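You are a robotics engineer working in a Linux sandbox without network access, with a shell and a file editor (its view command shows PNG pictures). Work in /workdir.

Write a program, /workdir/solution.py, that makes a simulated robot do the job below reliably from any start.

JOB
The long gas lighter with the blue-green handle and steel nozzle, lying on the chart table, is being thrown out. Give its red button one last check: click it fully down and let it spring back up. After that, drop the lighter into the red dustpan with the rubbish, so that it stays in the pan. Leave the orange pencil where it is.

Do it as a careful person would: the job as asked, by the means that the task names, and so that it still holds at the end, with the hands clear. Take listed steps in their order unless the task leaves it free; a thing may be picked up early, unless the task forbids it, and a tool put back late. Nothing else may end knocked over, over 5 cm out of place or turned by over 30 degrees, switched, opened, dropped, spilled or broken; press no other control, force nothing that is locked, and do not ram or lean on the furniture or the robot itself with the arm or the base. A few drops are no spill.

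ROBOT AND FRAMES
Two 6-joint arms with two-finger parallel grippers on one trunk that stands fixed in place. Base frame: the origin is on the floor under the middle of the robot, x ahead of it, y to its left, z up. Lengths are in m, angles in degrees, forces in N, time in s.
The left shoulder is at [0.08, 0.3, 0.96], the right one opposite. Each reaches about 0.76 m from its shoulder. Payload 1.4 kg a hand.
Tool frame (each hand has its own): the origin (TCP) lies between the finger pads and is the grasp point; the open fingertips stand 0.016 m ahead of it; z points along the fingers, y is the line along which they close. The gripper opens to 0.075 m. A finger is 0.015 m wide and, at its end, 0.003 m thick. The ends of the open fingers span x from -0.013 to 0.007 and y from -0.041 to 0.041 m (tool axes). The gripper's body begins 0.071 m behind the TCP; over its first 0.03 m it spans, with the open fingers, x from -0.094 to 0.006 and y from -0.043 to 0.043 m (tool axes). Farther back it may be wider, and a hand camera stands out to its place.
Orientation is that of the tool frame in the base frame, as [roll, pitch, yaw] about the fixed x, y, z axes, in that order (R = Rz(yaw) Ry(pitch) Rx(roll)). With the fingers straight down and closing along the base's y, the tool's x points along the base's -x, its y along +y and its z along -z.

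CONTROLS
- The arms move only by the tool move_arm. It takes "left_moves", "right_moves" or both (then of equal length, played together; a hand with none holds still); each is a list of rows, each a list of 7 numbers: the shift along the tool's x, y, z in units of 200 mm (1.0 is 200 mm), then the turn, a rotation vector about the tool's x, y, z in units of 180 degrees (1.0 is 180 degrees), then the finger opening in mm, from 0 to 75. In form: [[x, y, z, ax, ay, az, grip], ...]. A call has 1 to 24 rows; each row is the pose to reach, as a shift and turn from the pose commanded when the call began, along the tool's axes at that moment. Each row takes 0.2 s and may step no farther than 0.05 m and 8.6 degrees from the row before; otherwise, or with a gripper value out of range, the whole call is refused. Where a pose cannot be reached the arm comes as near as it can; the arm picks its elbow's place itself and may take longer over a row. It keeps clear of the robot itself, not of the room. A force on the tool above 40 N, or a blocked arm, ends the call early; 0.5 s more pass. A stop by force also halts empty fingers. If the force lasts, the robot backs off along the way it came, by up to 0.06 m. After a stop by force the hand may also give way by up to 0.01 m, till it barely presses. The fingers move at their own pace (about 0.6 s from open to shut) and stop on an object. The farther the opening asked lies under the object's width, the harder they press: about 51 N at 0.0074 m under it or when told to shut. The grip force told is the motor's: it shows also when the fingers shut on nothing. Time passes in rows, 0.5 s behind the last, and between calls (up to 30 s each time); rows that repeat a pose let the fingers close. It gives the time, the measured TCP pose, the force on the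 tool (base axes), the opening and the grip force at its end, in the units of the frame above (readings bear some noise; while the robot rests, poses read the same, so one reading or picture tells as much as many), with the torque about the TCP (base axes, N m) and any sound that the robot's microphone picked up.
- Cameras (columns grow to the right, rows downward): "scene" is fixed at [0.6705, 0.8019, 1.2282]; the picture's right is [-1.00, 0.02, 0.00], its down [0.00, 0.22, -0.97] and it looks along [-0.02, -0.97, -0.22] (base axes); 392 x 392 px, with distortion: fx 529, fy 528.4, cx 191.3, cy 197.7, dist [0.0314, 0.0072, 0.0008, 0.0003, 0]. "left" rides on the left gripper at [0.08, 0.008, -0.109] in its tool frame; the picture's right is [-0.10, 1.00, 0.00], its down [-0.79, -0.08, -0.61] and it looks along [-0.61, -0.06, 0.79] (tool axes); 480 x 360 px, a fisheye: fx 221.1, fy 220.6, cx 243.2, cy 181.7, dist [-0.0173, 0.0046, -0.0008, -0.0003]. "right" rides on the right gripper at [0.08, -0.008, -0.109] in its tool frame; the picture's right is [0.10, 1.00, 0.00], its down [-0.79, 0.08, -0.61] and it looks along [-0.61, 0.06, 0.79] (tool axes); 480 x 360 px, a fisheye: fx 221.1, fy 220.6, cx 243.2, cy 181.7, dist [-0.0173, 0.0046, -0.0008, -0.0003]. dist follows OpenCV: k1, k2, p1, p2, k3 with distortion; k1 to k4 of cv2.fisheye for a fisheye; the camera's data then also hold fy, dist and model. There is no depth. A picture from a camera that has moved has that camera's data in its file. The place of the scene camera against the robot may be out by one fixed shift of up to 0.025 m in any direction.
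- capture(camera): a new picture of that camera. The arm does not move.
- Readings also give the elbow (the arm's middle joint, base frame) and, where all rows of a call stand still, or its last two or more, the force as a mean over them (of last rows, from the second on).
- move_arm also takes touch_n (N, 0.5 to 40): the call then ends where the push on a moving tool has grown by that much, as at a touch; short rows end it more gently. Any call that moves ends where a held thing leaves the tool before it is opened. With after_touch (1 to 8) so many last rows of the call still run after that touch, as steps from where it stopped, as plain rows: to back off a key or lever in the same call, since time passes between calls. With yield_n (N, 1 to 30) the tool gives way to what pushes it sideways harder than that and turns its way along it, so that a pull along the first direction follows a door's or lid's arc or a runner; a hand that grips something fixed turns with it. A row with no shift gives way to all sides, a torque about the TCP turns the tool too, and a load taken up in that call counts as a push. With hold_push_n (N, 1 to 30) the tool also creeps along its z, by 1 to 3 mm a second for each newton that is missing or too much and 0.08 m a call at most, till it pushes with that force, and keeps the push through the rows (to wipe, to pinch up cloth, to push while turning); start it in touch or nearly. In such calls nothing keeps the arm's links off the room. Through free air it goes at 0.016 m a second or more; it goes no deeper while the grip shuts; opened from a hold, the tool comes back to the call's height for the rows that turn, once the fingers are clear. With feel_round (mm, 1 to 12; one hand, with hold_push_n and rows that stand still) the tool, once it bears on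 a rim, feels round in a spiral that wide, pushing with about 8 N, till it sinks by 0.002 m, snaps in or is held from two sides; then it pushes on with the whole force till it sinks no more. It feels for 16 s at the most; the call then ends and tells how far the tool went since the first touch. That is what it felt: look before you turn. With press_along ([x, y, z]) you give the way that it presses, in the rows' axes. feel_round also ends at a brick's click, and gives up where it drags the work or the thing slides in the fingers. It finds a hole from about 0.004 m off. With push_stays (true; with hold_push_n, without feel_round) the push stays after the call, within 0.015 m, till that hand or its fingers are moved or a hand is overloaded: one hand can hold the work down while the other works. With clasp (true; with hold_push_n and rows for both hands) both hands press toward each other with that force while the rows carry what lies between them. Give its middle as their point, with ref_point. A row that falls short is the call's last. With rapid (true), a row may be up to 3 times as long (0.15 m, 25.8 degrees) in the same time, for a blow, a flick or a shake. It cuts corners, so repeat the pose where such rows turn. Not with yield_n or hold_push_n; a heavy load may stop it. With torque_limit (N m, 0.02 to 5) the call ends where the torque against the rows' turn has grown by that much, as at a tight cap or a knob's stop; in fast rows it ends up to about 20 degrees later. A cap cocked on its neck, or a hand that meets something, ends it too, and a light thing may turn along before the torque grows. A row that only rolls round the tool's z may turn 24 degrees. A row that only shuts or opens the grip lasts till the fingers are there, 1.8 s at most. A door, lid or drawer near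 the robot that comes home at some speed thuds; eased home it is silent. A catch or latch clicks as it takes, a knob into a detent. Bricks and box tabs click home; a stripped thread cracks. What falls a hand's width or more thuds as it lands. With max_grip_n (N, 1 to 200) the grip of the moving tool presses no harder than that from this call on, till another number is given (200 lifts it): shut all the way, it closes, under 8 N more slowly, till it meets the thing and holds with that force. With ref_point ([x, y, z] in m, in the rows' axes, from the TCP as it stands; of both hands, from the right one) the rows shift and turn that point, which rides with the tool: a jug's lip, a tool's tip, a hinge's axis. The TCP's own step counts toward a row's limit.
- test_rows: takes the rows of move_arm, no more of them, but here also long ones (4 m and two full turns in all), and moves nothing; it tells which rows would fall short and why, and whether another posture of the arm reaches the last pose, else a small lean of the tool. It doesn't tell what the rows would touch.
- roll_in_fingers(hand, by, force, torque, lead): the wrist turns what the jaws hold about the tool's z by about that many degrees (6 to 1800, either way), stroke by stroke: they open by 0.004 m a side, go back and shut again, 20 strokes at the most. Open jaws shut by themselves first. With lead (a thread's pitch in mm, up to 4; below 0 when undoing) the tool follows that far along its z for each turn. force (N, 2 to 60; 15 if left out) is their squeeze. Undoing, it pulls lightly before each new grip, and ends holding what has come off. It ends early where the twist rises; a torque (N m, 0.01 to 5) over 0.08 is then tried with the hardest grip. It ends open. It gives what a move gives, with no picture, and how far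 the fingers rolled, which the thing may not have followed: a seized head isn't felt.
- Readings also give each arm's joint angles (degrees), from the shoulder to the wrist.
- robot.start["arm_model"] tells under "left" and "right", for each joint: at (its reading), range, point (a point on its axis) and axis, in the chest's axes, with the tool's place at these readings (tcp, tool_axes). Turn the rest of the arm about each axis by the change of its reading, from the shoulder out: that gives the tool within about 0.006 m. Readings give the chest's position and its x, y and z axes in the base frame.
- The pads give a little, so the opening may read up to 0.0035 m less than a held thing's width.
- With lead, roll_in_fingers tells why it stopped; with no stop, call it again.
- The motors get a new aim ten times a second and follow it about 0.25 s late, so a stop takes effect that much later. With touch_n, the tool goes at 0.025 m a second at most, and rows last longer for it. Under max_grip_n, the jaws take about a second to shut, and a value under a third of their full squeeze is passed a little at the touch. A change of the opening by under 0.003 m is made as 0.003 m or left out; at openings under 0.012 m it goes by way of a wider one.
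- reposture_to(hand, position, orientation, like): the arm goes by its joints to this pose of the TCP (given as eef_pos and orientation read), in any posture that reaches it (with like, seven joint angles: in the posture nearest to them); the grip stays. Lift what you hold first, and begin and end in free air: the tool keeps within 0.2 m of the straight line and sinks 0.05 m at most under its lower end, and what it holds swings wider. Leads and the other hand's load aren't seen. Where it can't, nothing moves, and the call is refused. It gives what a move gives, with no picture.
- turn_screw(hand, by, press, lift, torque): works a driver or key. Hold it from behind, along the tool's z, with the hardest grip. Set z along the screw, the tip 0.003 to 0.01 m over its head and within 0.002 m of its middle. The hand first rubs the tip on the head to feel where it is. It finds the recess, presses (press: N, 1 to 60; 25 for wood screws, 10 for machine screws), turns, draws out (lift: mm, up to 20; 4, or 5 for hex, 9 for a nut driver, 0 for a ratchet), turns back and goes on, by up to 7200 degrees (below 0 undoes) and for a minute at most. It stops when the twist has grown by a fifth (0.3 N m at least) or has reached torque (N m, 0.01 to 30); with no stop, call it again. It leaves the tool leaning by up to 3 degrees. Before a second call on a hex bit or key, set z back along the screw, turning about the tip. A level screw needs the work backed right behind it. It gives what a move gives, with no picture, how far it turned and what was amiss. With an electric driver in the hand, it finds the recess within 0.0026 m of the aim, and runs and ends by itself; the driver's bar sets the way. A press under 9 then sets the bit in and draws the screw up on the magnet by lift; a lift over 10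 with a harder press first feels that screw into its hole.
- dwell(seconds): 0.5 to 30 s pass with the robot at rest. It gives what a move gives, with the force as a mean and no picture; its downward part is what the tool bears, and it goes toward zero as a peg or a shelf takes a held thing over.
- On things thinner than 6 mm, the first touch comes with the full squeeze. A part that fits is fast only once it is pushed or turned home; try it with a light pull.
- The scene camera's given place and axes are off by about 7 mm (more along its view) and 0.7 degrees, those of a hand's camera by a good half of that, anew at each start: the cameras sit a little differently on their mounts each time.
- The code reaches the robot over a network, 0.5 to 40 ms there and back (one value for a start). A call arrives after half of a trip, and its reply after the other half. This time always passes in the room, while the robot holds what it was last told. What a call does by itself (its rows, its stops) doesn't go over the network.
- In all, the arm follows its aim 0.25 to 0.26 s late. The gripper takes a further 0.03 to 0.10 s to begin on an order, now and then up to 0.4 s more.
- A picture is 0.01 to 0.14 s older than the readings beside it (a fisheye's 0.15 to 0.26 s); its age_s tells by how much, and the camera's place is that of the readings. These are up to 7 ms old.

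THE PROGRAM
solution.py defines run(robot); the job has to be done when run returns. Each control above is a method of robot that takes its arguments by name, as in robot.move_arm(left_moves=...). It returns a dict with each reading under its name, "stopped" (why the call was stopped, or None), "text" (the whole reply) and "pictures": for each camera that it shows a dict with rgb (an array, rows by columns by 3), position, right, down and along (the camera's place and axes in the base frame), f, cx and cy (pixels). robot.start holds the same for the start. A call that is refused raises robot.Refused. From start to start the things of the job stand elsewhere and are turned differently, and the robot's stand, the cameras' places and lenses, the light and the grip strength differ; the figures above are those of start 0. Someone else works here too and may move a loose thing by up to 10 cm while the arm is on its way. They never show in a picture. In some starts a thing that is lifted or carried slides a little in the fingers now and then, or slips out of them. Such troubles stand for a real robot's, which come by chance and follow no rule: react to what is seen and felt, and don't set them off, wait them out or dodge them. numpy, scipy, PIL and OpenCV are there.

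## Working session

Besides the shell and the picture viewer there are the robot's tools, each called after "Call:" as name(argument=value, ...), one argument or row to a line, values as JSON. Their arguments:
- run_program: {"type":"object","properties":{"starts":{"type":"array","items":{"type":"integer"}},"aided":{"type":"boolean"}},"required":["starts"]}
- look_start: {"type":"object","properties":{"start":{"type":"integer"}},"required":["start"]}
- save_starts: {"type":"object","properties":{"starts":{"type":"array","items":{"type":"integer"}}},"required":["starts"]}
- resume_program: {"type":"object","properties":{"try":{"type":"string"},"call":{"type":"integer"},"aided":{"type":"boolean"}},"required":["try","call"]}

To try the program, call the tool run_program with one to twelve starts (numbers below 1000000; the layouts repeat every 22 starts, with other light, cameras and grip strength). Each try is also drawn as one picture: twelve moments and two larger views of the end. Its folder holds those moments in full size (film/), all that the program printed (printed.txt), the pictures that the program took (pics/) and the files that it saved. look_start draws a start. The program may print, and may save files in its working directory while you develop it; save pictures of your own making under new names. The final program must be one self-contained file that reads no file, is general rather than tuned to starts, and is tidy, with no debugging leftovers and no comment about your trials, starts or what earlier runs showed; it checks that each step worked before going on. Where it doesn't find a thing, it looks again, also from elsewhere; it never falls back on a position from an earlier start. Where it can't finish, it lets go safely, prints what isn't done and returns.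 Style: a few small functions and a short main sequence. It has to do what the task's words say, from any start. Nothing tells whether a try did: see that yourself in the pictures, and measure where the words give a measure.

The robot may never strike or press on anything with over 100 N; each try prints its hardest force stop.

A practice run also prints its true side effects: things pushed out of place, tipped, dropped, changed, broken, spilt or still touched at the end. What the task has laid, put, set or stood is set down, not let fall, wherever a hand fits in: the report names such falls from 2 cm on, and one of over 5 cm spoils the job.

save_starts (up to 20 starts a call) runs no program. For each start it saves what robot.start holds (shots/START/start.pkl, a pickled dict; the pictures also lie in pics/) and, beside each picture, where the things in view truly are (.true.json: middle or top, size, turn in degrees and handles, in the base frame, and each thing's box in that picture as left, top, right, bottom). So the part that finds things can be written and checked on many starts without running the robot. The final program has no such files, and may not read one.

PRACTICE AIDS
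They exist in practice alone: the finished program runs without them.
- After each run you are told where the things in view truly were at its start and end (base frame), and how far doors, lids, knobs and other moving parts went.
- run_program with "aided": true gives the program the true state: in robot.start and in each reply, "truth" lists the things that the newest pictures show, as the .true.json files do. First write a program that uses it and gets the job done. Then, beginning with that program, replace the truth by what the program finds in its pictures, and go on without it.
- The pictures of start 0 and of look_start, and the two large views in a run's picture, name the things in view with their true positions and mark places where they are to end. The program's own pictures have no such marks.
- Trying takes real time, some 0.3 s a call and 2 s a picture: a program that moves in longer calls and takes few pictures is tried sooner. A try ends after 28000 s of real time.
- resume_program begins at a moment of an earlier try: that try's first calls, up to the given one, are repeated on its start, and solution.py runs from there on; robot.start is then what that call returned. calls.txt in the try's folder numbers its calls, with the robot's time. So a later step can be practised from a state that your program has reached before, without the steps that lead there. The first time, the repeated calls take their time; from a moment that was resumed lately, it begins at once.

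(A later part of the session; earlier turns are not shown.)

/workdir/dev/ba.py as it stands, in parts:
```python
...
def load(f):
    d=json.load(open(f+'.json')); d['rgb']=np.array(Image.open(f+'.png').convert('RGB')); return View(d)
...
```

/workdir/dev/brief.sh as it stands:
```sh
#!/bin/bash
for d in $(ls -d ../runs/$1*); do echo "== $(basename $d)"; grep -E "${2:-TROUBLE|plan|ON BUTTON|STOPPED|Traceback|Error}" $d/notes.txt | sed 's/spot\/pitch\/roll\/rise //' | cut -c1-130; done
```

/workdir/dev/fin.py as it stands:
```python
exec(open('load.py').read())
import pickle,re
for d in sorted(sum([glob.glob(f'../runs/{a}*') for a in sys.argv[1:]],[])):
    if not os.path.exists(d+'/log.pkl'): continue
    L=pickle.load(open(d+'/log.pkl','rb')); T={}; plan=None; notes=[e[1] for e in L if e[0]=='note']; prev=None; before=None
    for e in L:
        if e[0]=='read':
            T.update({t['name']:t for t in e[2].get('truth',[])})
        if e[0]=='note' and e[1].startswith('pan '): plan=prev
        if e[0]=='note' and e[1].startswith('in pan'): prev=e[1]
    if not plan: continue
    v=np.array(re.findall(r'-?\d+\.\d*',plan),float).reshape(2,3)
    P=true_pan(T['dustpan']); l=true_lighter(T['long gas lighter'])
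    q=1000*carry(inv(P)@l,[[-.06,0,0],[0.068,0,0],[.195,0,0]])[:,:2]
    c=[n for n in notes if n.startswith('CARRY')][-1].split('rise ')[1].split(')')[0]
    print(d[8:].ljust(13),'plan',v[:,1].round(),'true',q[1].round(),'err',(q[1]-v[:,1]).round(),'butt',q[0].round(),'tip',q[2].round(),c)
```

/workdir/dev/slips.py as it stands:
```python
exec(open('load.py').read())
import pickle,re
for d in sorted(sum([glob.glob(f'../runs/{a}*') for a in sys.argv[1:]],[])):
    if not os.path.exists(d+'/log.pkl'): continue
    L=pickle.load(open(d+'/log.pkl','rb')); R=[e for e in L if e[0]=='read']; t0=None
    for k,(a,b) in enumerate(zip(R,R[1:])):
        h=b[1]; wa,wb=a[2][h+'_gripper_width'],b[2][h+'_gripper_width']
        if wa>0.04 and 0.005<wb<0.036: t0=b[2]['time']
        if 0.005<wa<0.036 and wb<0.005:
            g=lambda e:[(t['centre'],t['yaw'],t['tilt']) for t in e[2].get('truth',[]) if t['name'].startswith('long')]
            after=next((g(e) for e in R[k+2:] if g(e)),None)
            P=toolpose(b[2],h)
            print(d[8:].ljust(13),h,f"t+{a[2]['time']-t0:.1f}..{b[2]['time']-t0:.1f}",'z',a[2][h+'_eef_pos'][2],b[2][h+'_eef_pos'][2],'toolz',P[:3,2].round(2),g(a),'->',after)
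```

Call:
run_program(
  starts=[156,159,162,165,145,150,153,157],
  aided=true,
)

```text
start 156: the program ran to its end; ended at 87 s after 67 calls; force stops 0; side effects: none; picture: runs/021_start156/film.png
truly, at the start (base frame, m): lighter button middle [0.465, 0.147, 0.909], slid to -0.0 (shut 0.0, open 0.003); long gas lighter middle [0.46, 0.179, 0.892], turned 98.0 degrees; dustpan middle [0.71, -0.128, 0.912], turned 88.0 degrees; pilot book door latch middle [0.405, -0.208, 0.84], turned to 0.0 degrees (shut 0.0, open 90.0); portable radio middle [0.65, -0.35, 1.015], turned -90.0 degrees; top navigation drawer middle [0.581, 0.06, 0.724], slid to 0.0 (shut 0.0, open 0.336); chart pencil middle [0.71, 0.23, 0.884], turned -90.0 degrees; harbour chart middle [0.6, 0.59, 0.88], its own corners [[0.439, 0.792, 0.88], [0.461, 0.372, 0.88], [0.761, 0.388, 0.881], [0.739, 0.808, 0.88]], 100% lying open; top chart drawer middle [0.578, 0.58, 0.743], slid to 0.0 (shut 0.0, open 0.336); pilot book door middle [0.421, -0.289, 0.476], turned to 0.0 degrees (shut 0.0, open 105.0)
truly, at the end (base frame, m): lighter button middle [0.699, -0.084, 0.913], slid to -0.0 (shut 0.0, open 0.003); long gas lighter middle [0.725, -0.065, 0.896], turned 37.0 degrees; dustpan middle [0.71, -0.128, 0.912], turned 88.0 degrees; pilot book door latch middle [0.405, -0.208, 0.84], turned to 0.0 degrees (shut 0.0, open 90.0); portable radio middle [0.65, -0.35, 1.015], turned -90.0 degrees; harbour chart middle [0.6, 0.59, 0.88], its own corners [[0.439, 0.792, 0.88], [0.461, 0.372, 0.88], [0.761, 0.388, 0.881], [0.739, 0.808, 0.88]], 100% lying open
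truly, parts that move: lighter button slides from 0 (shut) to 3 (open) mm: -0 at the start, -0 to 3 on the way, -0 at the end; pilot book door latch turns from 0 (shut) to 90 (open) degrees: 0 at the start, 0 to 0 on the way, 0 at the end; top navigation drawer slides from 0 (shut) to 336 (open) mm: 0 at the start, 0 to 0 on the way, 0 at the end; top chart drawer slides from 0 (shut) to 336 (open) mm: 0 at the start, 0 to 0 on the way, 0 at the end; pilot book door turns from 0 (shut) to 105 (open) degrees: 0 at the start, 0 to 0 on the way, 0 at the end; plotter mark button slides from 0 (shut) to 3 (open) mm: -0 at the start, -0 to -0 on the way, -0 at the end; plotter power button slides from 0 (shut) to 3 (open) mm: -0 at the start, -0 to -0 on the way, -0 at the end; plotter clear button slides from 0 (shut) to 3 (open) mm: -0 at the start, -0 to -0 on the way, -0 at the end
cpu 9

start 159: the program ran to its end; ended at 481 s after 215 calls; force stops 0; side effects: none; picture: runs/021_start159/film.png
truly, at the start (base frame, m): lighter button middle [0.361, 0.616, 0.909], slid to -0.0 (shut 0.0, open 0.003); long gas lighter middle [0.343, 0.589, 0.892], turned -123.0 degrees; dustpan middle [0.576, 0.488, 0.912], turned 62.0 degrees; top navigation drawer middle [0.404, 0.488, 0.724], slid to 0.0 (shut 0.0, open 0.336); harbour chart middle [0.042, 0.877, 0.88], its own corners [[-0.214, 0.906, 0.88], [0.098, 0.625, 0.88], [0.299, 0.848, 0.881], [-0.013, 1.129, 0.88]], 100% lying open; chart pencil middle [0.446, 0.771, 0.884], turned -45.0 degrees; plotter power button middle [0.462, 0.73, 1.15], slid to -0.0 (shut 0.0, open 0.003); plotter mark button middle [0.515, 0.677, 1.15], slid to -0.0 (shut 0.0, open 0.003); top chart drawer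 middle [0.034, 0.854, 0.743], slid to 0.0 (shut 0.0, open 0.336)
truly, at the end (base frame, m): long gas lighter middle [0.66, 0.455, 0.921], turned -90.0 degrees; dustpan middle [0.576, 0.488, 0.912], turned 62.0 degrees; plotter clear button middle [0.568, 0.624, 1.15], slid to -0.0 (shut 0.0, open 0.003); plotter mark button middle [0.515, 0.677, 1.15], slid to -0.0 (shut 0.0, open 0.003); plotter power button middle [0.462, 0.73, 1.15], slid to -0.0 (shut 0.0, open 0.003); anchor watch knob middle [0.641, 0.545, 1.28], turned to 0.0 degrees (shut 0.0, open 150.0); echo sounder switch middle [0.757, 0.424, 1.199], turned to -24.0 degrees (shut -24.0, open 24.0); pilot book door latch middle [0.469, 0.175, 0.84], turned to 0.0 degrees (shut 0.0, open 90.0); top navigation drawer middle [0.404, 0.488, 0.724], slid to 0.0 (shut 0.0, open 0.336); chart pencil middle [0.446, 0.771, 0.884], turned -45.0 degrees; portable radio middle [0.742, 0.247, 1.015], turned -45.0 degrees
truly, parts that move: lighter button slides from 0 (shut) to 3 (open) mm: -0 at the start, -0 to 3 on the way, -0 at the end; top navigation drawer slides from 0 (shut) to 336 (open) mm: 0 at the start, 0 to 0 on the way, 0 at the end; plotter power button slides from 0 (shut) to 3 (open) mm: -0 at the start, -0 to -0 on the way, -0 at the end; plotter mark button slides from 0 (shut) to 3 (open) mm: -0 at the start, -0 to -0 on the way, -0 at the end; top chart drawer slides from 0 (shut) to 336 (open) mm: 0 at the start, 0 to 0 on the way, 0 at the end; plotter clear button slides from 0 (shut) to 3 (open) mm: -0 at the start, -0 to -0 on the way, -0 at the end; anchor watch knob turns from 0 (shut) to 150 (open) degrees: 0 at the start, 0 to 0 on the way, 0 at the end; print button slides from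 0 (shut) to 3 (open) mm: -0 at the start, -0 to -0 on the way, -0 at the end
Not done: drop the lighter into the dustpan. Reason: no hand can bring the lighter to the pan.
cpu 247

start 162: the program ran to its end; ended at 229 s after 149 calls; force stops 0; side effects: none; picture: runs/021_start162/film.png
truly, at the start (base frame, m): lighter button middle [0.576, 0.272, 0.909], slid to -0.0 (shut 0.0, open 0.003); long gas lighter middle [0.544, 0.278, 0.892], turned 169.0 degrees; dustpan middle [0.676, -0.059, 0.912], turned -31.0 degrees; pilot book door latch middle [0.455, -0.208, 0.84], turned to 0.0 degrees (shut 0.0, open 90.0); portable radio middle [0.7, -0.35, 1.015], turned -90.0 degrees; top navigation drawer middle [0.631, 0.06, 0.724], slid to 0.0 (shut 0.0, open 0.336); harbour chart middle [0.65, 0.59, 0.88], its own corners [[0.489, 0.792, 0.88], [0.511, 0.372, 0.88], [0.811, 0.388, 0.881], [0.789, 0.808, 0.88]], 100% lying open; top chart drawer middle [0.628, 0.58, 0.743], slid to 0.0 (shut 0.0, open 0.336); chart pencil middle [0.799, 0.23, 0.884], turned -90.0 degrees; pilot book door middle [0.471, -0.289, 0.476], turned to 0.0 degrees (shut 0.0, open 105.0)
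truly, at the end (base frame, m): long gas lighter middle [0.747, -0.093, 0.908], turned 108.0 degrees; dustpan middle [0.675, -0.06, 0.912], turned -31.0 degrees; pilot book door latch middle [0.455, -0.208, 0.84], turned to 0.0 degrees (shut 0.0, open 90.0); portable radio middle [0.7, -0.35, 1.015], turned -90.0 degrees
truly, parts that move: lighter button slides from 0 (shut) to 3 (open) mm: -0 at the start, -0 to 3 on the way, -0 at the end; pilot book door latch turns from 0 (shut) to 90 (open) degrees: 0 at the start, 0 to 0 on the way, 0 at the end; top navigation drawer slides from 0 (shut) to 336 (open) mm: 0 at the start, 0 to 0 on the way, 0 at the end; top chart drawer slides from 0 (shut) to 336 (open) mm: 0 at the start, 0 to 0 on the way, 0 at the end; pilot book door turns from 0 (shut) to 105 (open) degrees: 0 at the start, 0 to 0 on the way, 0 at the end; plotter power button slides from 0 (shut) to 3 (open) mm: -0 at the start, -0 to -0 on the way, -0 at the end; plotter mark button slides from 0 (shut) to 3 (open) mm: -0 at the start, -0 to -0 on the way, -0 at the end; plotter clear button slides from 0 (shut) to 3 (open) mm: -0 at the start, -0 to -0 on the way, -0 at the end
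cpu 66

start 165: the program ran to its end; ended at 170 s after 122 calls; force stops 0; side effects: none; picture: runs/021_start165/film.png
truly, at the start (base frame, m): lighter button middle [0.517, 0.272, 0.909], slid to -0.0 (shut 0.0, open 0.003); long gas lighter middle [0.486, 0.282, 0.892], turned 163.0 degrees; dustpan middle [0.699, -0.052, 0.912], turned -90.0 degrees; pilot book door latch middle [0.405, -0.208, 0.84], turned to 0.0 degrees (shut 0.0, open 90.0); portable radio middle [0.65, -0.35, 1.015], turned -90.0 degrees; top navigation drawer middle [0.581, 0.06, 0.724], slid to 0.0 (shut 0.0, open 0.336); harbour chart middle [0.6, 0.59, 0.88], its own corners [[0.439, 0.792, 0.88], [0.461, 0.372, 0.88], [0.761, 0.388, 0.881], [0.739, 0.808, 0.88]], 100% lying open; top chart drawer middle [0.578, 0.58, 0.743], slid to 0.0 (shut 0.0, open 0.336); pilot book door middle [0.421, -0.289, 0.476], turned to 0.0 degrees (shut 0.0, open 105.0); chart pencil middle [0.742, 0.23, 0.884], turned -90.0 degrees
truly, at the end (base frame, m): lighter button middle [0.689, -0.1, 0.913], slid to -0.0 (shut 0.0, open 0.003); long gas lighter middle [0.713, -0.122, 0.896], turned -42.0 degrees; dustpan middle [0.699, -0.052, 0.912], turned -90.0 degrees; pilot book door latch middle [0.405, -0.208, 0.84], turned to 0.0 degrees (shut 0.0, open 90.0); portable radio middle [0.65, -0.35, 1.015], turned -90.0 degrees; harbour chart middle [0.6, 0.59, 0.88], its own corners [[0.439, 0.792, 0.88], [0.461, 0.372, 0.88], [0.761, 0.388, 0.881], [0.739, 0.808, 0.88]], 100% lying open
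truly, parts that move: lighter button slides from 0 (shut) to 3 (open) mm: -0 at the start, -0 to 3 on the way, -0 at the end; pilot book door latch turns from 0 (shut) to 90 (open) degrees: 0 at the start, 0 to 0 on the way, 0 at the end; top navigation drawer slides from 0 (shut) to 336 (open) mm: 0 at the start, 0 to 0 on the way, 0 at the end; top chart drawer slides from 0 (shut) to 336 (open) mm: 0 at the start, 0 to 0 on the way, 0 at the end; pilot book door turns from 0 (shut) to 105 (open) degrees: 0 at the start, 0 to 0 on the way, 0 at the end; plotter power button slides from 0 (shut) to 3 (open) mm: -0 at the start, -0 to -0 on the way, -0 at the end; plotter mark button slides from 0 (shut) to 3 (open) mm: -0 at the start, -0 to -0 on the way, -0 at the end; plotter clear button slides from 0 (shut) to 3 (open) mm: -0 at the start, -0 to -0 on the way, -0 at the end
cpu 38

start 145: the program ran to its end; ended at 183 s after 134 calls; force stops 0; side effects: none; picture: runs/021_start145/film.png
truly, at the start (base frame, m): lighter button middle [0.551, 0.032, 0.909], slid to -0.0 (shut 0.0, open 0.003); long gas lighter middle [0.556, 0.0, 0.892], turned -83.0 degrees; dustpan middle [0.726, -0.052, 0.912], turned -90.0 degrees; pilot book door latch middle [0.455, -0.208, 0.84], turned to 0.0 degrees (shut 0.0, open 90.0); portable radio middle [0.7, -0.35, 1.015], turned -90.0 degrees; top navigation drawer middle [0.631, 0.06, 0.724], slid to 0.0 (shut 0.0, open 0.336); chart pencil middle [0.769, 0.23, 0.884], turned -90.0 degrees; harbour chart middle [0.65, 0.59, 0.88], its own corners [[0.489, 0.792, 0.88], [0.511, 0.372, 0.88], [0.811, 0.388, 0.881], [0.789, 0.808, 0.88]], 100% lying open; top chart drawer middle [0.628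, 0.58, 0.743], slid to 0.0 (shut 0.0, open 0.336); pilot book door middle [0.471, -0.289, 0.476], turned to 0.0 degrees (shut 0.0, open 105.0)
truly, at the end (base frame, m): lighter button middle [0.702, -0.11, 0.898], slid to -0.0 (shut 0.0, open 0.003); long gas lighter middle [0.738, -0.12, 0.898], turned -42.0 degrees; dustpan middle [0.726, -0.052, 0.912], turned -90.0 degrees; pilot book door latch middle [0.455, -0.208, 0.84], turned to 0.0 degrees (shut 0.0, open 90.0); portable radio middle [0.7, -0.35, 1.015], turned -90.0 degrees
truly, parts that move: lighter button slides from 0 (shut) to 3 (open) mm: -0 at the start, -0 to 3 on the way, -0 at the end; pilot book door latch turns from 0 (shut) to 90 (open) degrees: 0 at the start, 0 to 0 on the way, 0 at the end; top navigation drawer slides from 0 (shut) to 336 (open) mm: 0 at the start, 0 to 0 on the way, 0 at the end; top chart drawer slides from 0 (shut) to 336 (open) mm: 0 at the start, 0 to 0 on the way, 0 at the end; pilot book door turns from 0 (shut) to 105 (open) degrees: 0 at the start, 0 to 0 on the way, 0 at the end; plotter clear button slides from 0 (shut) to 3 (open) mm: -0 at the start, -0 to -0 on the way, -0 at the end; plotter mark button slides from 0 (shut) to 3 (open) mm: -0 at the start, -0 to -0 on the way, -0 at the end; plotter power button slides from 0 (shut) to 3 (open) mm: -0 at the start, -0 to -0 on the way, -0 at the end
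cpu 31

start 150: the program ran to its end; ended at 151 s after 97 calls; force stops 0; side effects: none; picture: runs/021_start150/film.png
truly, at the start (base frame, m): lighter button middle [0.47, 0.069, 0.909], slid to -0.0 (shut 0.0, open 0.003); long gas lighter middle [0.47, 0.036, 0.892], turned -90.0 degrees; dustpan middle [0.674, -0.117, 0.912], turned -82.0 degrees; pilot book door latch middle [0.405, -0.208, 0.84], turned to 0.0 degrees (shut 0.0, open 90.0); portable radio middle [0.65, -0.35, 1.015], turned -90.0 degrees; chart pencil middle [0.65, 0.174, 0.884], turned -90.0 degrees; top navigation drawer middle [0.581, 0.06, 0.724], slid to 0.0 (shut 0.0, open 0.336); harbour chart middle [0.6, 0.59, 0.88], its own corners [[0.439, 0.792, 0.88], [0.461, 0.372, 0.88], [0.761, 0.388, 0.881], [0.739, 0.808, 0.88]], 100% lying open; top chart drawer middle [0.578, 0.58, 0.743], slid to 0.0 (shut 0.0, open 0.336); pilot book door middle [0.421, -0.289, 0.476], turned to 0.0 degrees (shut 0.0, open 105.0)
truly, at the end (base frame, m): lighter button middle [0.659, -0.176, 0.913], slid to -0.0 (shut 0.0, open 0.003); long gas lighter middle [0.685, -0.194, 0.896], turned -34.0 degrees; dustpan middle [0.674, -0.117, 0.912], turned -82.0 degrees; pilot book door latch middle [0.405, -0.208, 0.84], turned to 0.0 degrees (shut 0.0, open 90.0); portable radio middle [0.65, -0.35, 1.015], turned -90.0 degrees; harbour chart middle [0.6, 0.59, 0.88], its own corners [[0.439, 0.792, 0.88], [0.461, 0.372, 0.88], [0.761, 0.388, 0.881], [0.739, 0.808, 0.88]], 100% lying open
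truly, parts that move: lighter button slides from 0 (shut) to 3 (open) mm: -0 at the start, -0 to 3 on the way, -0 at the end; pilot book door latch turns from 0 (shut) to 90 (open) degrees: 0 at the start, 0 to 0 on the way, 0 at the end; top navigation drawer slides from 0 (shut) to 336 (open) mm: 0 at the start, 0 to 0 on the way, 0 at the end; top chart drawer slides from 0 (shut) to 336 (open) mm: 0 at the start, 0 to 0 on the way, 0 at the end; pilot book door turns from 0 (shut) to 105 (open) degrees: 0 at the start, 0 to 0 on the way, 0 at the end; plotter power button slides from 0 (shut) to 3 (open) mm: -0 at the start, -0 to -0 on the way, -0 at the end; plotter mark button slides from 0 (shut) to 3 (open) mm: -0 at the start, -0 to -0 on the way, -0 at the end; plotter clear button slides from 0 (shut) to 3 (open) mm: -0 at the start, -0 to -0 on the way, -0 at the end
cpu 40

start 153: the program ran to its end; ended at 85 s after 66 calls; force stops 0; side effects: none; picture: runs/021_start153/film.png
truly, at the start (base frame, m): lighter button middle [0.476, 0.151, 0.909], slid to -0.0 (shut 0.0, open 0.003); long gas lighter middle [0.503, 0.17, 0.892], turned 36.0 degrees; dustpan middle [0.687, -0.128, 0.912], turned 94.0 degrees; pilot book door latch middle [0.355, -0.208, 0.84], turned to 0.0 degrees (shut 0.0, open 90.0); portable radio middle [0.6, -0.35, 1.015], turned -90.0 degrees; top navigation drawer middle [0.531, 0.06, 0.724], slid to 0.0 (shut 0.0, open 0.336); harbour chart middle [0.55, 0.59, 0.88], its own corners [[0.389, 0.792, 0.88], [0.411, 0.372, 0.88], [0.711, 0.388, 0.881], [0.689, 0.808, 0.88]], 100% lying open; top chart drawer middle [0.528, 0.58, 0.743], slid to 0.0 (shut 0.0, open 0.336); chart pencil middle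 [0.699, 0.23, 0.884], turned -90.0 degrees; pilot book door middle [0.371, -0.289, 0.476], turned to 0.0 degrees (shut 0.0, open 105.0)
truly, at the end (base frame, m): lighter button middle [0.66, -0.071, 0.913], slid to -0.0 (shut 0.0, open 0.003); long gas lighter middle [0.682, -0.047, 0.896], turned 46.0 degrees; dustpan middle [0.687, -0.128, 0.912], turned 94.0 degrees; pilot book door latch middle [0.355, -0.208, 0.84], turned to 0.0 degrees (shut 0.0, open 90.0); portable radio middle [0.6, -0.35, 1.015], turned -90.0 degrees; harbour chart middle [0.55, 0.59, 0.88], its own corners [[0.389, 0.792, 0.88], [0.411, 0.372, 0.88], [0.711, 0.388, 0.881], [0.689, 0.808, 0.88]], 100% lying open; shoal depth knob middle [0.739, -0.345, 1.195], turned to 0.0 degrees (shut 0.0, open 150.0)
truly, parts that move: lighter button slides from 0 (shut) to 3 (open) mm: -0 at the start, -0 to 3 on the way, -0 at the end; pilot book door latch turns from 0 (shut) to 90 (open) degrees: 0 at the start, 0 to 0 on the way, 0 at the end; top navigation drawer slides from 0 (shut) to 336 (open) mm: 0 at the start, 0 to 0 on the way, 0 at the end; top chart drawer slides from 0 (shut) to 336 (open) mm: 0 at the start, 0 to 0 on the way, 0 at the end; pilot book door turns from 0 (shut) to 105 (open) degrees: 0 at the start, 0 to 0 on the way, 0 at the end; plotter power button slides from 0 (shut) to 3 (open) mm: -0 at the start, -0 to -0 on the way, -0 at the end; plotter mark button slides from 0 (shut) to 3 (open) mm: -0 at the start, -0 to -0 on the way, -0 at the end; plotter clear button slides from 0 (shut) to 3 (open) mm: -0 at the start, -0 to -0 on the way, -0 at the end
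cpu 8

start 157: the program ran to its end; ended at 116 s after 87 calls; force stops 0; side effects: none; picture: runs/021_start157/film.png
truly, at the start (base frame, m): lighter button middle [0.598, -0.224, 0.909], slid to -0.0 (shut 0.0, open 0.003); long gas lighter middle [0.611, -0.253, 0.892], turned -66.0 degrees; dustpan middle [0.566, -0.569, 0.912], turned -135.0 degrees; pilot book door latch middle [0.21, -0.434, 0.84], turned to 0.0 degrees (shut 0.0, open 90.0); top navigation drawer middle [0.524, -0.368, 0.724], slid to 0.0 (shut 0.0, open 0.336); third navigation drawer middle [0.524, -0.368, 0.543], slid to 0.0 (shut 0.0, open 0.336)
truly, at the end (base frame, m): long gas lighter middle [0.513, -0.625, 0.896], turned -88.0 degrees; dustpan middle [0.566, -0.569, 0.912], turned -135.0 degrees; pilot book door latch middle [0.21, -0.434, 0.84], turned to 0.0 degrees (shut 0.0, open 90.0); portable radio middle [0.283, -0.707, 1.015], turned -135.0 degrees; echo sounder switch middle [0.46, -0.721, 1.199], turned to -24.0 degrees (shut -24.0, open 24.0); plotter clear button middle [0.66, -0.532, 1.15], slid to -0.0 (shut 0.0, open 0.003); anchor watch knob middle [0.58, -0.606, 1.28], turned to 0.0 degrees (shut 0.0, open 150.0); plotter mark button middle [0.713, -0.479, 1.15], slid to -0.0 (shut 0.0, open 0.003); shoal depth knob middle [0.384, -0.802, 1.195], turned to 0.0 degrees (shut 0.0, open 150.0)
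truly, parts that move: lighter button slides from 0 (shut) to 3 (open) mm: -0 at the start, -0 to 3 on the way, -0 at the end; pilot book door latch turns from 0 (shut) to 90 (open) degrees: 0 at the start, 0 to 0 on the way, 0 at the end; top navigation drawer slides from 0 (shut) to 336 (open) mm: 0 at the start, 0 to 0 on the way, 0 at the end; third navigation drawer slides from 0 (shut) to 336 (open) mm: 0 at the start, 0 to 0 on the way, 0 at the end; plotter clear button slides from 0 (shut) to 3 (open) mm: -0 at the start, -0 to -0 on the way, -0 at the end; plotter mark button slides from 0 (shut) to 3 (open) mm: -0 at the start, -0 to -0 on the way, -0 at the end; plotter power button slides from 0 (shut) to 3 (open) mm: -0 at the start, -0 to -0 on the way, -0 at the end; echo sounder switch turns from -24 (shut) to 24 (open) degrees: -24 at the start, -24 to -24 on the way, -24 at the end
cpu 11
```

```bash
cd /workdir/dev; ./brief.sh 021 "TROUBLE|CARRY|STOPPED|Traceback|Error|REANCHOR" | awk '!(/no hand/ && c++>1)' | grep -A12 -E "159|162|145|150"|head -60; python fin.py 021; grep -n "" ../runs/021_start159/notes.txt | sed -n '/CARRY/,$p' | head -75 | cut -c1-140
```

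```text
== 021_start145
CARRY plan right False 11.81 5.28 (2.00 10.00 40.00 27.00) tilts 38.28 59.45 x 39.11 roll -14.00
CARRY plan right False 6.57 0 (3.00 10.00 40.00 27.00) tilts 36.30 59.65 x 40.67 roll -0.00
STOPPED stopped in row 5 (right hand): the held thing left the tool; the commanded pose is now the measured one
TROUBLE the right arm was stopped (stopped in row 5 (right hand): the held thing left the tool; the commanded pose is now the meas
CARRY plan right False 10.11 3.14 (2.00 10.00 40.00 27.00) tilts 36.58 59.45 x 39.11 roll -7.00
CARRY plan right False 3.23 0 (0.80 -10.00 40.00 15.00) tilts 63.65 60.63 x 46.23 roll -0.00
STOPPED stopped in row 4 (right hand): the held thing left the tool; the commanded pose is now the measured one
TROUBLE the right arm was stopped (stopped in row 4 (right hand): the held thing left the tool; the commanded pose is now the meas
CARRY plan right False 9.63 3.10 (2.00 10.00 50.00 30.00) tilts 19.27 56.74 x -27.84 roll -7.00
CARRY plan right False 6.93 0 (2.00 10.00 50.00 33.00) tilts 18.60 57.00 x -30.25 roll -0.00
STOPPED stopped in row 3 (right hand): the held thing left the tool; the commanded pose is now the measured one
TROUBLE the right arm was stopped (stopped in row 3 (right hand): the held thing left the tool; the commanded pose is now the meas
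--
== 021_start150
CARRY plan left True 9.28 0.10 (9.10 0.00 -10.00 2.00) tilts 9.00 13.42 x 3.90 roll 0.00
CARRY plan left True 9.57 0 (9.50 0.00 -10.00 3.00) tilts 7.82 12.67 x 3.43 roll -0.00
CARRY plan right False 3.11 1.65 (0.80 0.00 10.00 3.00) tilts 36.00 37.18 x 0.89 roll 0.00
CARRY plan right False 1.41 0 (0.80 0.00 10.00 2.00) tilts 34.95 36.17 x -2.63 roll -0.00
== 021_start153
CARRY plan right False 3.56 1.65 (1.40 0.00 -20.00 7.00) tilts 36.00 40.52 x 0.89 roll 0.00
CARRY plan right False 1.83 0 (0.80 0.00 -10.00 4.00) tilts 34.83 36.07 x -0.93 roll -0.00
== 021_start156
CARRY plan left False 9.91 1.46 (1.50 0.00 -60.00 34.00) tilts 0.00 60.00 x 35.00 roll 0.00
CARRY plan left False 9.99 0 (0.80 10.00 -70.00 45.00) tilts 0.69 70.19 x 35.77 roll -0.00
CARRY plan left False 6.67 0 (0.80 10.00 -60.00 29.00) tilts 2.04 60.93 x 38.09 roll -0.00
== 021_start157
--
== 021_start159
TROUBLE the lighter has moved
CARRY plan left True 18.61 0.41 (18.20 0.00 0.00 0.00) tilts 18.00 18.00 x 7.16 roll 0.00
CARRY plan left True 18.14 0 (18.10 0.00 0.00 0.00) tilts 17.43 17.43 x 6.08 roll -0.00
CARRY plan left False 14.16 3.22 (2.30 10.00 30.00 40.00) tilts 36.00 37.62 x -34.11 roll 0.00
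CARRY plan left False 9.15 0 (2.30 10.00 20.00 35.00) tilts 35.71 31.49 x -37.11 roll -0.00
STOPPED stopped in row 2 (left hand): the held thing left the tool; the commanded pose is now the measured one
TROUBLE the left arm was stopped (stopped in row 2 (left hand): the held thing left the tool; the commanded pose is now the measur
CARRY plan left False 10.20 1.67 (0.80 10.00 -30.00 29.00) tilts 9.00 29.60 x -31.10 roll 0.00
CARRY plan left False 13.15 3.22 (2.30 10.00 20.00 39.00) tilts 36.00 31.71 x -34.11 roll 0.00
CARRY plan left False 14.42 1.67 (3.00 10.00 -30.00 39.00) tilts 9.00 29.60 x -31.10 roll 0.00
CARRY plan left False 13.13 0 (3.00 10.00 -30.00 41.00) tilts 10.43 29.52 x -31.88 roll -0.00
STOPPED stopped in row 4 (left hand): the held thing left the tool; the commanded pose is now the measured one
--
== 021_start162
TROUBLE the lighter has moved
CARRY plan left True 17.98 1.65 (14.00 10.00 -40.00 24.00) tilts 36.00 59.45 x 9.11 roll 0.00
CARRY plan left True 16.47 0 (14.10 10.00 -40.00 24.00) tilts 34.72 58.59 x 9.65 roll -0.00
STOPPED stopped in row 6 (left hand): the held thing left the tool; the commanded pose is now the measured one
TROUBLE the left arm was stopped (stopped in row 6 (left hand): the held thing left the tool; the commanded pose is now the measur
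CARRY plan left True 25.59 5.93 (19.60 0.00 -10.00 2.00) tilts 38.28 37.18 x 39.11 roll 14.00
CARRY plan left True 22.23 0 (22.20 0.00 -10.00 2.00) tilts 37.23 38.36 x 39.38 roll -0.00
STOPPED stopped in row 3 (left hand): the held thing left the tool; the commanded pose is now the measured one
TROUBLE the left arm was stopped (stopped in row 3 (left hand): the held thing left the tool; the commanded pose is now the measur
CARRY plan left False 26.84 13.25 (4.00 -30.00 -80.00 36.00) tilts 36.00 65.45 x 149.11 roll 0.00
CARRY plan left False 15.88 0 (6.40 -30.00 -80.00 31.00) tilts 36.04 65.43 x 148.43 roll -0.00
== 021_start165
021_start145  plan [40.  0.] true [27. 12.] err [-13.  12.] butt [-59. -83.] tip [112. 107.] (0.80 0.00 50.00 17.00
021_start150  plan [40. -0.] true [37.  1.] err [-3.  1.] butt [-49. -95.] tip [122.  95.] (0.80 0.00 10.00 2.00
021_start153  plan [40.  0.] true [40. -1.] err [-0. -1.] butt [-46.  94.] tip [125. -95.] (0.80 0.00 -10.00 4.00
021_start156  plan [41. -1.] true [ 22. -13.] err [-19. -12.] butt [-58.  86.] tip [ 102. -112.] (0.80 10.00 -60.00 29.00
021_start157  plan [40.  0.] true [36.  2.] err [-4.  2.] butt [-51. -91.] tip [123.  95.] (0.80 0.00 30.00 10.00
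021_start159  plan [41. 21.] true [-32. -90.] err [ -73. -111.] butt [ 81. -30.] tip [-144. -150.] (3.00 10.00 -30.00 41.00
021_start162  plan [ 11. -20.] true [37.  9.] err [26. 29.] butt [133. -75.] tip [-59.  92.] (6.40 -30.00 -80.00 31.00
021_start165  plan [40. -0.] true [29. 14.] err [-11.  14.] butt [-57. -81.] tip [114. 109.] (0.80 0.00 40.00 16.00
78:CARRY plan left True 18.61 0.41 spot/pitch/roll/rise (18.20 0.00 0.00 0.00) tilts 18.00 18.00 x 7.16 roll 0.00
79:travel left 1 0.00 [51.3 11.8 79.6 59.4  2.  -6.2]
80:find red (0.89 0.95 0.83 1.19 (0.78 0.80 0) [594.1 534.5 880. ] 61.70)
81:find teal (0.98 1.00 1.00 1.50 (1.28 0.90 0) [316.  623.8 892. ] -122.14)
82:settle 0 [-0.8 -0.7 -1.2] slack 45 [-2.7 -2.  -0.3]
83:track 0.97 1.00 1.00 [ 1.5  1.6 -0.8] [-0.1 -0.  -0.3]
84:tip 0.04 [-0.1 -2.4 28.8] want [ 3.2  0.  -6.1]
85:settle 0 [-0.4 -3.  -2.8] slack 45 [-3.8 -2.9 -0.5]
86:settle 1 [-1.9 -1.5 -3.5] slack 45 [-3.7 -6.1 -1.8]
87:settle 2 [-0.5  0.9  0.2] slack 45 [ 2.5  1.6 -1.6]
88:track 0.97 1.00 1.00 [ 0.5 -1.6  0.6] [ 0.  -0.   0.1]
89:tip 0.01 [1.1 0.6 5.6] want [ 3.2  0.  -6.1]
90:settle 0 [ 0.2  0.5 -0.7] slack 45 [-0.9 -3.9 -0.3]
91:before grip [ 6.7 -0.1  8.6] [7.2 0.  9.4] [-0.9 -3.9 -0.3]
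92:held 0.96 0.53 0.68 [ 0.6 -0.  -0.2] [0.7 0.4 0.2]
93:hold 27.20 [ 6.1 -0.   8.9] [ 27.3   0.  177.9]
94:CARRY plan left True 18.14 0 spot/pitch/roll/rise (18.10 0.00 0.00 0.00) tilts 17.43 17.43 x 6.08 roll -0.00
95:travel left 2 0.12 [ 59.   -5.3  95.5  78.2 -17.1 101.5]
96:held 0.96 0.52 0.68 [-0.2  0.4 -0.2] [ 0.5 -0.1  0.1]
97:hold 27.20 [ 6.3 -0.   9. ] [ 27.4   0.  177.9]
98:in pan [-161.7 -139.6 -109.6] [306.8 397.2 520.6]
99:settle 0 [-0.4 -1.4 -2.8] slack 16 [-1.5  0.4  0.4]
100:settle 0 [ 0.1 -0.6  1.1] slack 16 [-4.  -5.7  0.6]
101:in pan [-161.9 -140.3 -110.7] [306.7 397.2 520.7]
102:travel left 1 0.00 [35.2  4.4 56.2 87.4 -0.   0. ]
103:find red (0.89 0.96 0.85 1.29 (1.05 0.60 0) [604.5 531.7 880. ] 61.10)
104:find teal None
105:room 0.09 645.00 62.00 radio 0.00 [786.6 448.2 880. ]
106:travel left 1 0.00 [ 20.6 -14.4  73.   89.4  -0.    0. ]
107:travel right 1 0.00 [45.   4.4 56.1 87.4 -0.   0. ]
108:find red None
109:find teal (0.77 1.00 0.00 1.09 (1.12 0.70 1) [220.  574.4 894. ] 143.56)
110:room 0.46 455.00 48.00 radio 1.83 [738.6 283.6 880. ]
111:travel right 1 0.00 [-20.5 -14.3  72.9  89.4  -0.    0. ]
112:travel left 1 0.00 [ 35.7   6.   53.6  93.3  17.7 -30.7]
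113:find red (0.90 1.00 0.92 1.34 (1.05 0.60 0) [602.5 535.6 880. ] 61.87)
114:find teal (0.95 0.79 1.00 1.30 (1.37 0.50 0) [235.1 556.7 892. ] 137.62)
115:in pan [-160.5 -137.6 -106.3] [309.7 399.8 522.9]
116:room 0.10 470.00 44.00 radio 0.00 [727.4 427.2 880. ]
117:CARRY plan left False 14.16 3.22 spot/pitch/roll/rise (2.30 10.00 30.00 40.00) tilts 36.00 37.62 x -34.11 roll 0.00
118:travel left 1 0.00 [  37.9   -2.8   95.5   79.1   35.4 -101.9]
119:find red None
120:find teal (0.88 1.00 0.74 1.42 (1.47 0.60 0) [229.4 556.  892. ] 138.23)
121:settle 0 [-1.9 -1.  -2.1] slack 15 [-0.6  0.2  1.4]
122:settle 1 [-1.1 -0.9 -2.7] slack 15 [-3.3 -0.2 -0.7]
123:settle 2 [0.8 0.3 1.4] slack 15 [4.1 2.8 0.2]
124:track 0.93 1.00 0.95 [-2.   2.2 -0.2] [-0.4  0.7  0. ]
125:tip 0.04 [-23.5  -5.3  31.8] want [-25.5  -0.   -4.5]
126:settle 0 [-0.7  0.5  0.7] slack 15 [-0.8 -0.1 -0.4]
127:track 0.92 1.00 0.89 [ 1.   0.1 -0.5] [ 0.1 -0.4 -0.1]
128:tip 0.04 [-26.   -2.4  31.9] want [-25.5  -0.   -4.5]
129:settle 0 [-0.6  1.6 -2.4] slack 15 [-0.8 -1.2  0.2]
130:settle 1 [1.5 1.3 1.4] slack 15 [ 2.7  3.7 -0.7]
131:settle 2 [1.3 0.4 1.1] slack 15 [1.5 1.4 0.4]
132:track 0.90 1.00 0.89 [-0.4  1.6 -0.1] [-0.1  0.3 -0. ]
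133:tip 0.01 [-25.7  -3.6   8.5] want [-25.5  -0.   -4.5]
134:settle 0 [-2.5 -0.9 -2. ] slack 15 [-1.9 -1.9  2.1]
135:settle 1 [ 0.7 -0.3  1.3] slack 15 [ 3.1  2.2 -1.5]
136:before grip [-34.9  -0.2  10.3] [-34.1  -0.    9.1] [ 3.1  2.2 -1.5]
137:held 0.69 0.53 0.95 [ 2.3 -0.5 -1.3] [-0.3 -0.2  0.6]
138:hold 27.40 [-37.1   0.   11.8] [  0.  -35.7   0. ]
139:CARRY plan left False 9.15 0 spot/pitch/roll/rise (2.30 10.00 20.00 35.00) tilts 35.71 31.49 x -37.11 roll -0.00
140:travel left 20 7.72 [22.6 25.9 55.7 58.9  9.  25.2]
141:STOPPED stopped in row 2 (left hand): the held thing left the tool; the commanded pose is now the measured one
142:TROUBLE the left arm was stopped (stopped in row 2 (left hand): the held thing left the tool; the commanded pose is now the measured one
143:travel left 1 0.00 [34.8  4.4 56.2 87.4 -0.   0. ]
144:find red (0.91 0.96 0.86 1.30 (1.04 0.60 0) [603.8 532.3 880. ] 61.61)
145:find teal None
146:room 0.08 625.00 64.00 radio 0.02 [784. 491. 880.]
147:travel left 1 0.00 [ 20.6 -14.4  73.   89.4  -0.    0. ]
148:travel right 1 0.00 [45.   4.4 56.1 87.4 -0.   0. ]
149:find red None
150:find teal (0.80 1.00 0.00 1.16 (1.21 0.40 1) [236.8 514.2 894. ] 116.60)
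151:room 0.48 455.00 48.00 radio 1.91 [726.5 281.  880. ]
152:travel right 1 0.00 [-20.5 -14.3  72.9  89.4  -0.    0. ]
```

View /workdir/runs/021_start159/film.png

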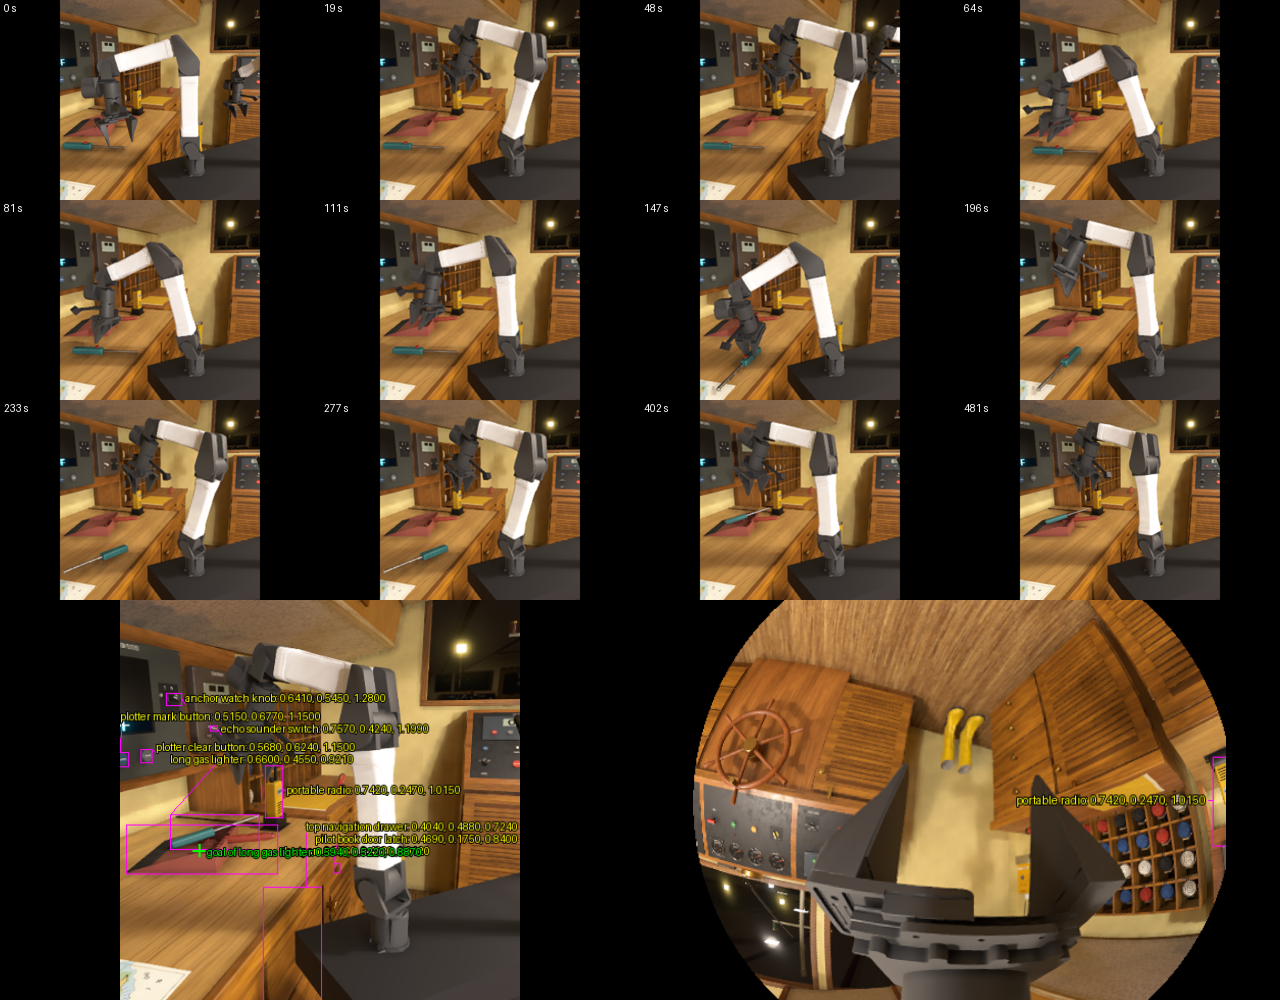

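```bash
cd /workdir/dev; python slips.py 021; python - <<'EOF'
import pickle
for s,a,b in ((159,0,0),(145,0,0),(162,0,0)):
    L=pickle.load(open(f'/workdir/runs/021_start{s}/log.pkl','rb')); R=[e for e in L if e[0]=='read']
    for k,e in enumerate(R):
        if 'left the tool' in str(e[2].get('stopped')):
            print(s)
            for f in R[k-3:k+1]:
                h=f[1]; t=[t for t in f[2].get('truth',[]) if t['name'].startswith('long')]
                print('  ',f[2]['time'],f[2][h+'_eef_pos'],f[2][h+'_orientation'],f[2][h+'_gripper_width'],f[2][h+'_gripper_force'],t and (t[0]['centre'],t[0]['yaw'],t[0]['tilt']),f[2].get('heard'))
EOF
```

```text
021_start145  right t+2.3..5.0 z 0.9355 1.0929 toolz [ 0.32  0.73 -0.6 ] [([0.555, 0.0, 0.927], -82.0, 16)] -> [([0.532, -0.028, 0.902], -93.0, 175)]
021_start145  right t+2.2..4.3 z 0.9425 1.0595 toolz [ 0.3   0.61 -0.73] [([0.529, -0.027, 0.937], -93.0, 171)] -> [([0.472, -0.06, 0.894], -96.0, 90)]
021_start145  right t+2.6..4.8 z 0.94 1.0371 toolz [ 0.33  0.42 -0.84] [([0.47, -0.062, 0.928], -96.0, 80)] -> [([0.481, -0.02, 0.9], -58.0, 90)]
021_start159  left t+2.2..4.0 z 0.9444 1.0088 toolz [-0.2   0.59 -0.78] [([0.181, 0.591, 0.928], 140.0, 8)] -> [([0.217, 0.589, 0.902], 116.0, 175)]
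021_start159  left t+26.9..30.6 z 1.0084 0.974 toolz [ 0.53  0.17 -0.83] [([0.625, 0.449, 1.003], -77.0, 145)] -> [([0.66, 0.455, 0.921], -90.0, 169)]
021_start162  left t+13.0..14.8 z 1.0231 1.0372 toolz [ 0.76 -0.3  -0.58] [([0.592, 0.256, 1.006], 167.0, 11)] -> [([0.661, 0.207, 0.892], 119.0, 0)]
021_start162  left t+2.6..13.7 z 0.9411 1.0166 toolz [ 0.59 -0.47 -0.65] [([0.657, 0.205, 0.928], 119.0, 16)] -> [([0.691, 0.237, 0.894], 138.0, 90)]
021_start165  left t+2.3..10.2 z 0.9326 1.0049 toolz [ 0.48 -0.11 -0.87] [([0.484, 0.281, 0.924], 162.0, 4)] -> [([0.489, 0.282, 0.892], 153.0, 0)]
159
   211.8 [0.2548, 0.5296, 0.9042] [-177.9, 36.6, -40.9] 0.0274 53.9 ([0.18, 0.591, 0.892], 140.0, 0) None
   213.0 [0.2551, 0.5285, 0.9444] [-168.6, 34.5, -35.4] 0.0274 53.2 ([0.181, 0.591, 0.928], 140.0, 8) None
   214.0 [0.2551, 0.5286, 0.9444] [-168.6, 34.5, -35.4] 0.0274 53.7 ([0.181, 0.591, 0.928], 140.0, 8) None
   215.8 [0.2542, 0.5278, 1.0088] [-154.5, 29.9, -27.9] 0.0 36.8 ([0.217, 0.589, 0.902], 116.0, 176) click
159
   387.0 [0.6143, 0.4851, 1.1133] [134.3, 2.9, 108.9] 0.0272 54.3 ([0.625, 0.452, 1.108], -78.0, 134) None
   388.4 [0.6143, 0.4831, 1.0088] [145.0, 1.2, 109.1] 0.0272 53.6 ([0.625, 0.449, 1.003], -77.0, 145) None
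   389.4 [0.6141, 0.4834, 1.0084] [145.1, 1.2, 109.1] 0.0272 53.8 ([0.625, 0.449, 1.003], -77.0, 145) None
   393.1 [0.6178, 0.4781, 0.974] [146.4, 0.1, 108.5] 0.0 27.9 ([0.66, 0.455, 0.921], -90.0, 169) None
145
   67.5 [0.5547, 0.0306, 0.9026] [-163.4, 35.5, -72.7] 0.0273 56.0 ([0.557, 0.002, 0.895], -83.0, 14) None
   68.8 [0.5529, 0.0278, 0.9358] [-160.3, 36.0, -71.0] 0.0273 55.6 ([0.555, 0.0, 0.927], -82.0, 16) None
   69.8 [0.5529, 0.0278, 0.9355] [-160.4, 36.0, -71.0] 0.0273 55.4 ([0.555, 0.0, 0.927], -82.0, 16) None
   72.5 [0.5516, 0.0256, 1.0929] [-138.9, 37.6, -58.8] 0.0 40.0 ([0.532, -0.028, 0.902], -93.0, 175) None
145
   104.7 [0.5328, 0.0047, 0.9076] [-172.1, 30.8, -87.9] 0.0273 56.5 ([0.53, -0.027, 0.902], -93.0, 173) None
   105.8 [0.5316, 0.0036, 0.9428] [-168.6, 32.3, -86.0] 0.0273 56.3 ([0.529, -0.027, 0.937], -93.0, 171) None
   106.9 [0.5314, 0.004, 0.9425] [-168.6, 32.3, -86.0] 0.0273 56.2 ([0.529, -0.027, 0.937], -93.0, 171) None
   109.0 [0.5319, 0.0016, 1.0595] [-155.4, 36.6, -78.7] 0.0 39.3 ([0.472, -0.06, 0.894], -96.0, 90) None
145
   131.7 [0.4845, 0.0337, 0.9037] [-172.2, 17.1, -94.0] 0.0233 55.9 ([0.47, -0.06, 0.896], -96.0, 82) None
   133.2 [0.484, 0.032, 0.9396] [-169.6, 19.7, -93.2] 0.0233 56.1 ([0.47, -0.062, 0.927], -96.0, 80) None
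   134.3 [0.4839, 0.0321, 0.94] [-169.5, 19.7, -93.1] 0.0233 56.1 ([0.47, -0.062, 0.928], -96.0, 80) None
   136.5 [0.4845, 0.0307, 1.0371] [-160.6, 26.6, -89.7] 0.0 42.8 ([0.481, -0.02, 0.9], -58.0, 90) None
162
   87.4 [0.6435, 0.2457, 0.9311] [-176.6, 37.9, 172.3] 0.0274 59.1 ([0.593, 0.255, 0.921], 167.0, 3) None
   88.4 [0.6432, 0.2459, 0.9309] [-176.6, 37.8, 172.3] 0.0274 58.9 ([0.593, 0.255, 0.921], 167.0, 3) None
   99.0 [0.641, 0.2474, 1.0231] [-177.5, 46.4, 171.7] 0.0271 59.0 ([0.592, 0.256, 1.006], 167.0, 11) None
   100.8 [0.6498, 0.1152, 1.0372] [162.0, 52.3, 136.0] 0.0 45.4 ([0.661, 0.207, 0.892], 119.0, 0) thud
162
   132.3 [0.6679, 0.1832, 0.9072] [164.6, 38.2, 111.2] 0.0274 58.9 ([0.661, 0.204, 0.895], 119.0, 14) None
   133.9 [0.6639, 0.1835, 0.9398] [162.1, 39.1, 109.8] 0.0274 59.3 ([0.657, 0.205, 0.927], 119.0, 16) None
   134.9 [0.6641, 0.1838, 0.9411] [162.0, 39.1, 109.7] 0.0274 59.2 ([0.657, 0.205, 0.928], 119.0, 16) None
   146.0 [0.666, 0.1844, 1.0166] [152.4, 42.5, 103.5] 0.0 43.3 ([0.691, 0.237, 0.894], 138.0, 90) None
```

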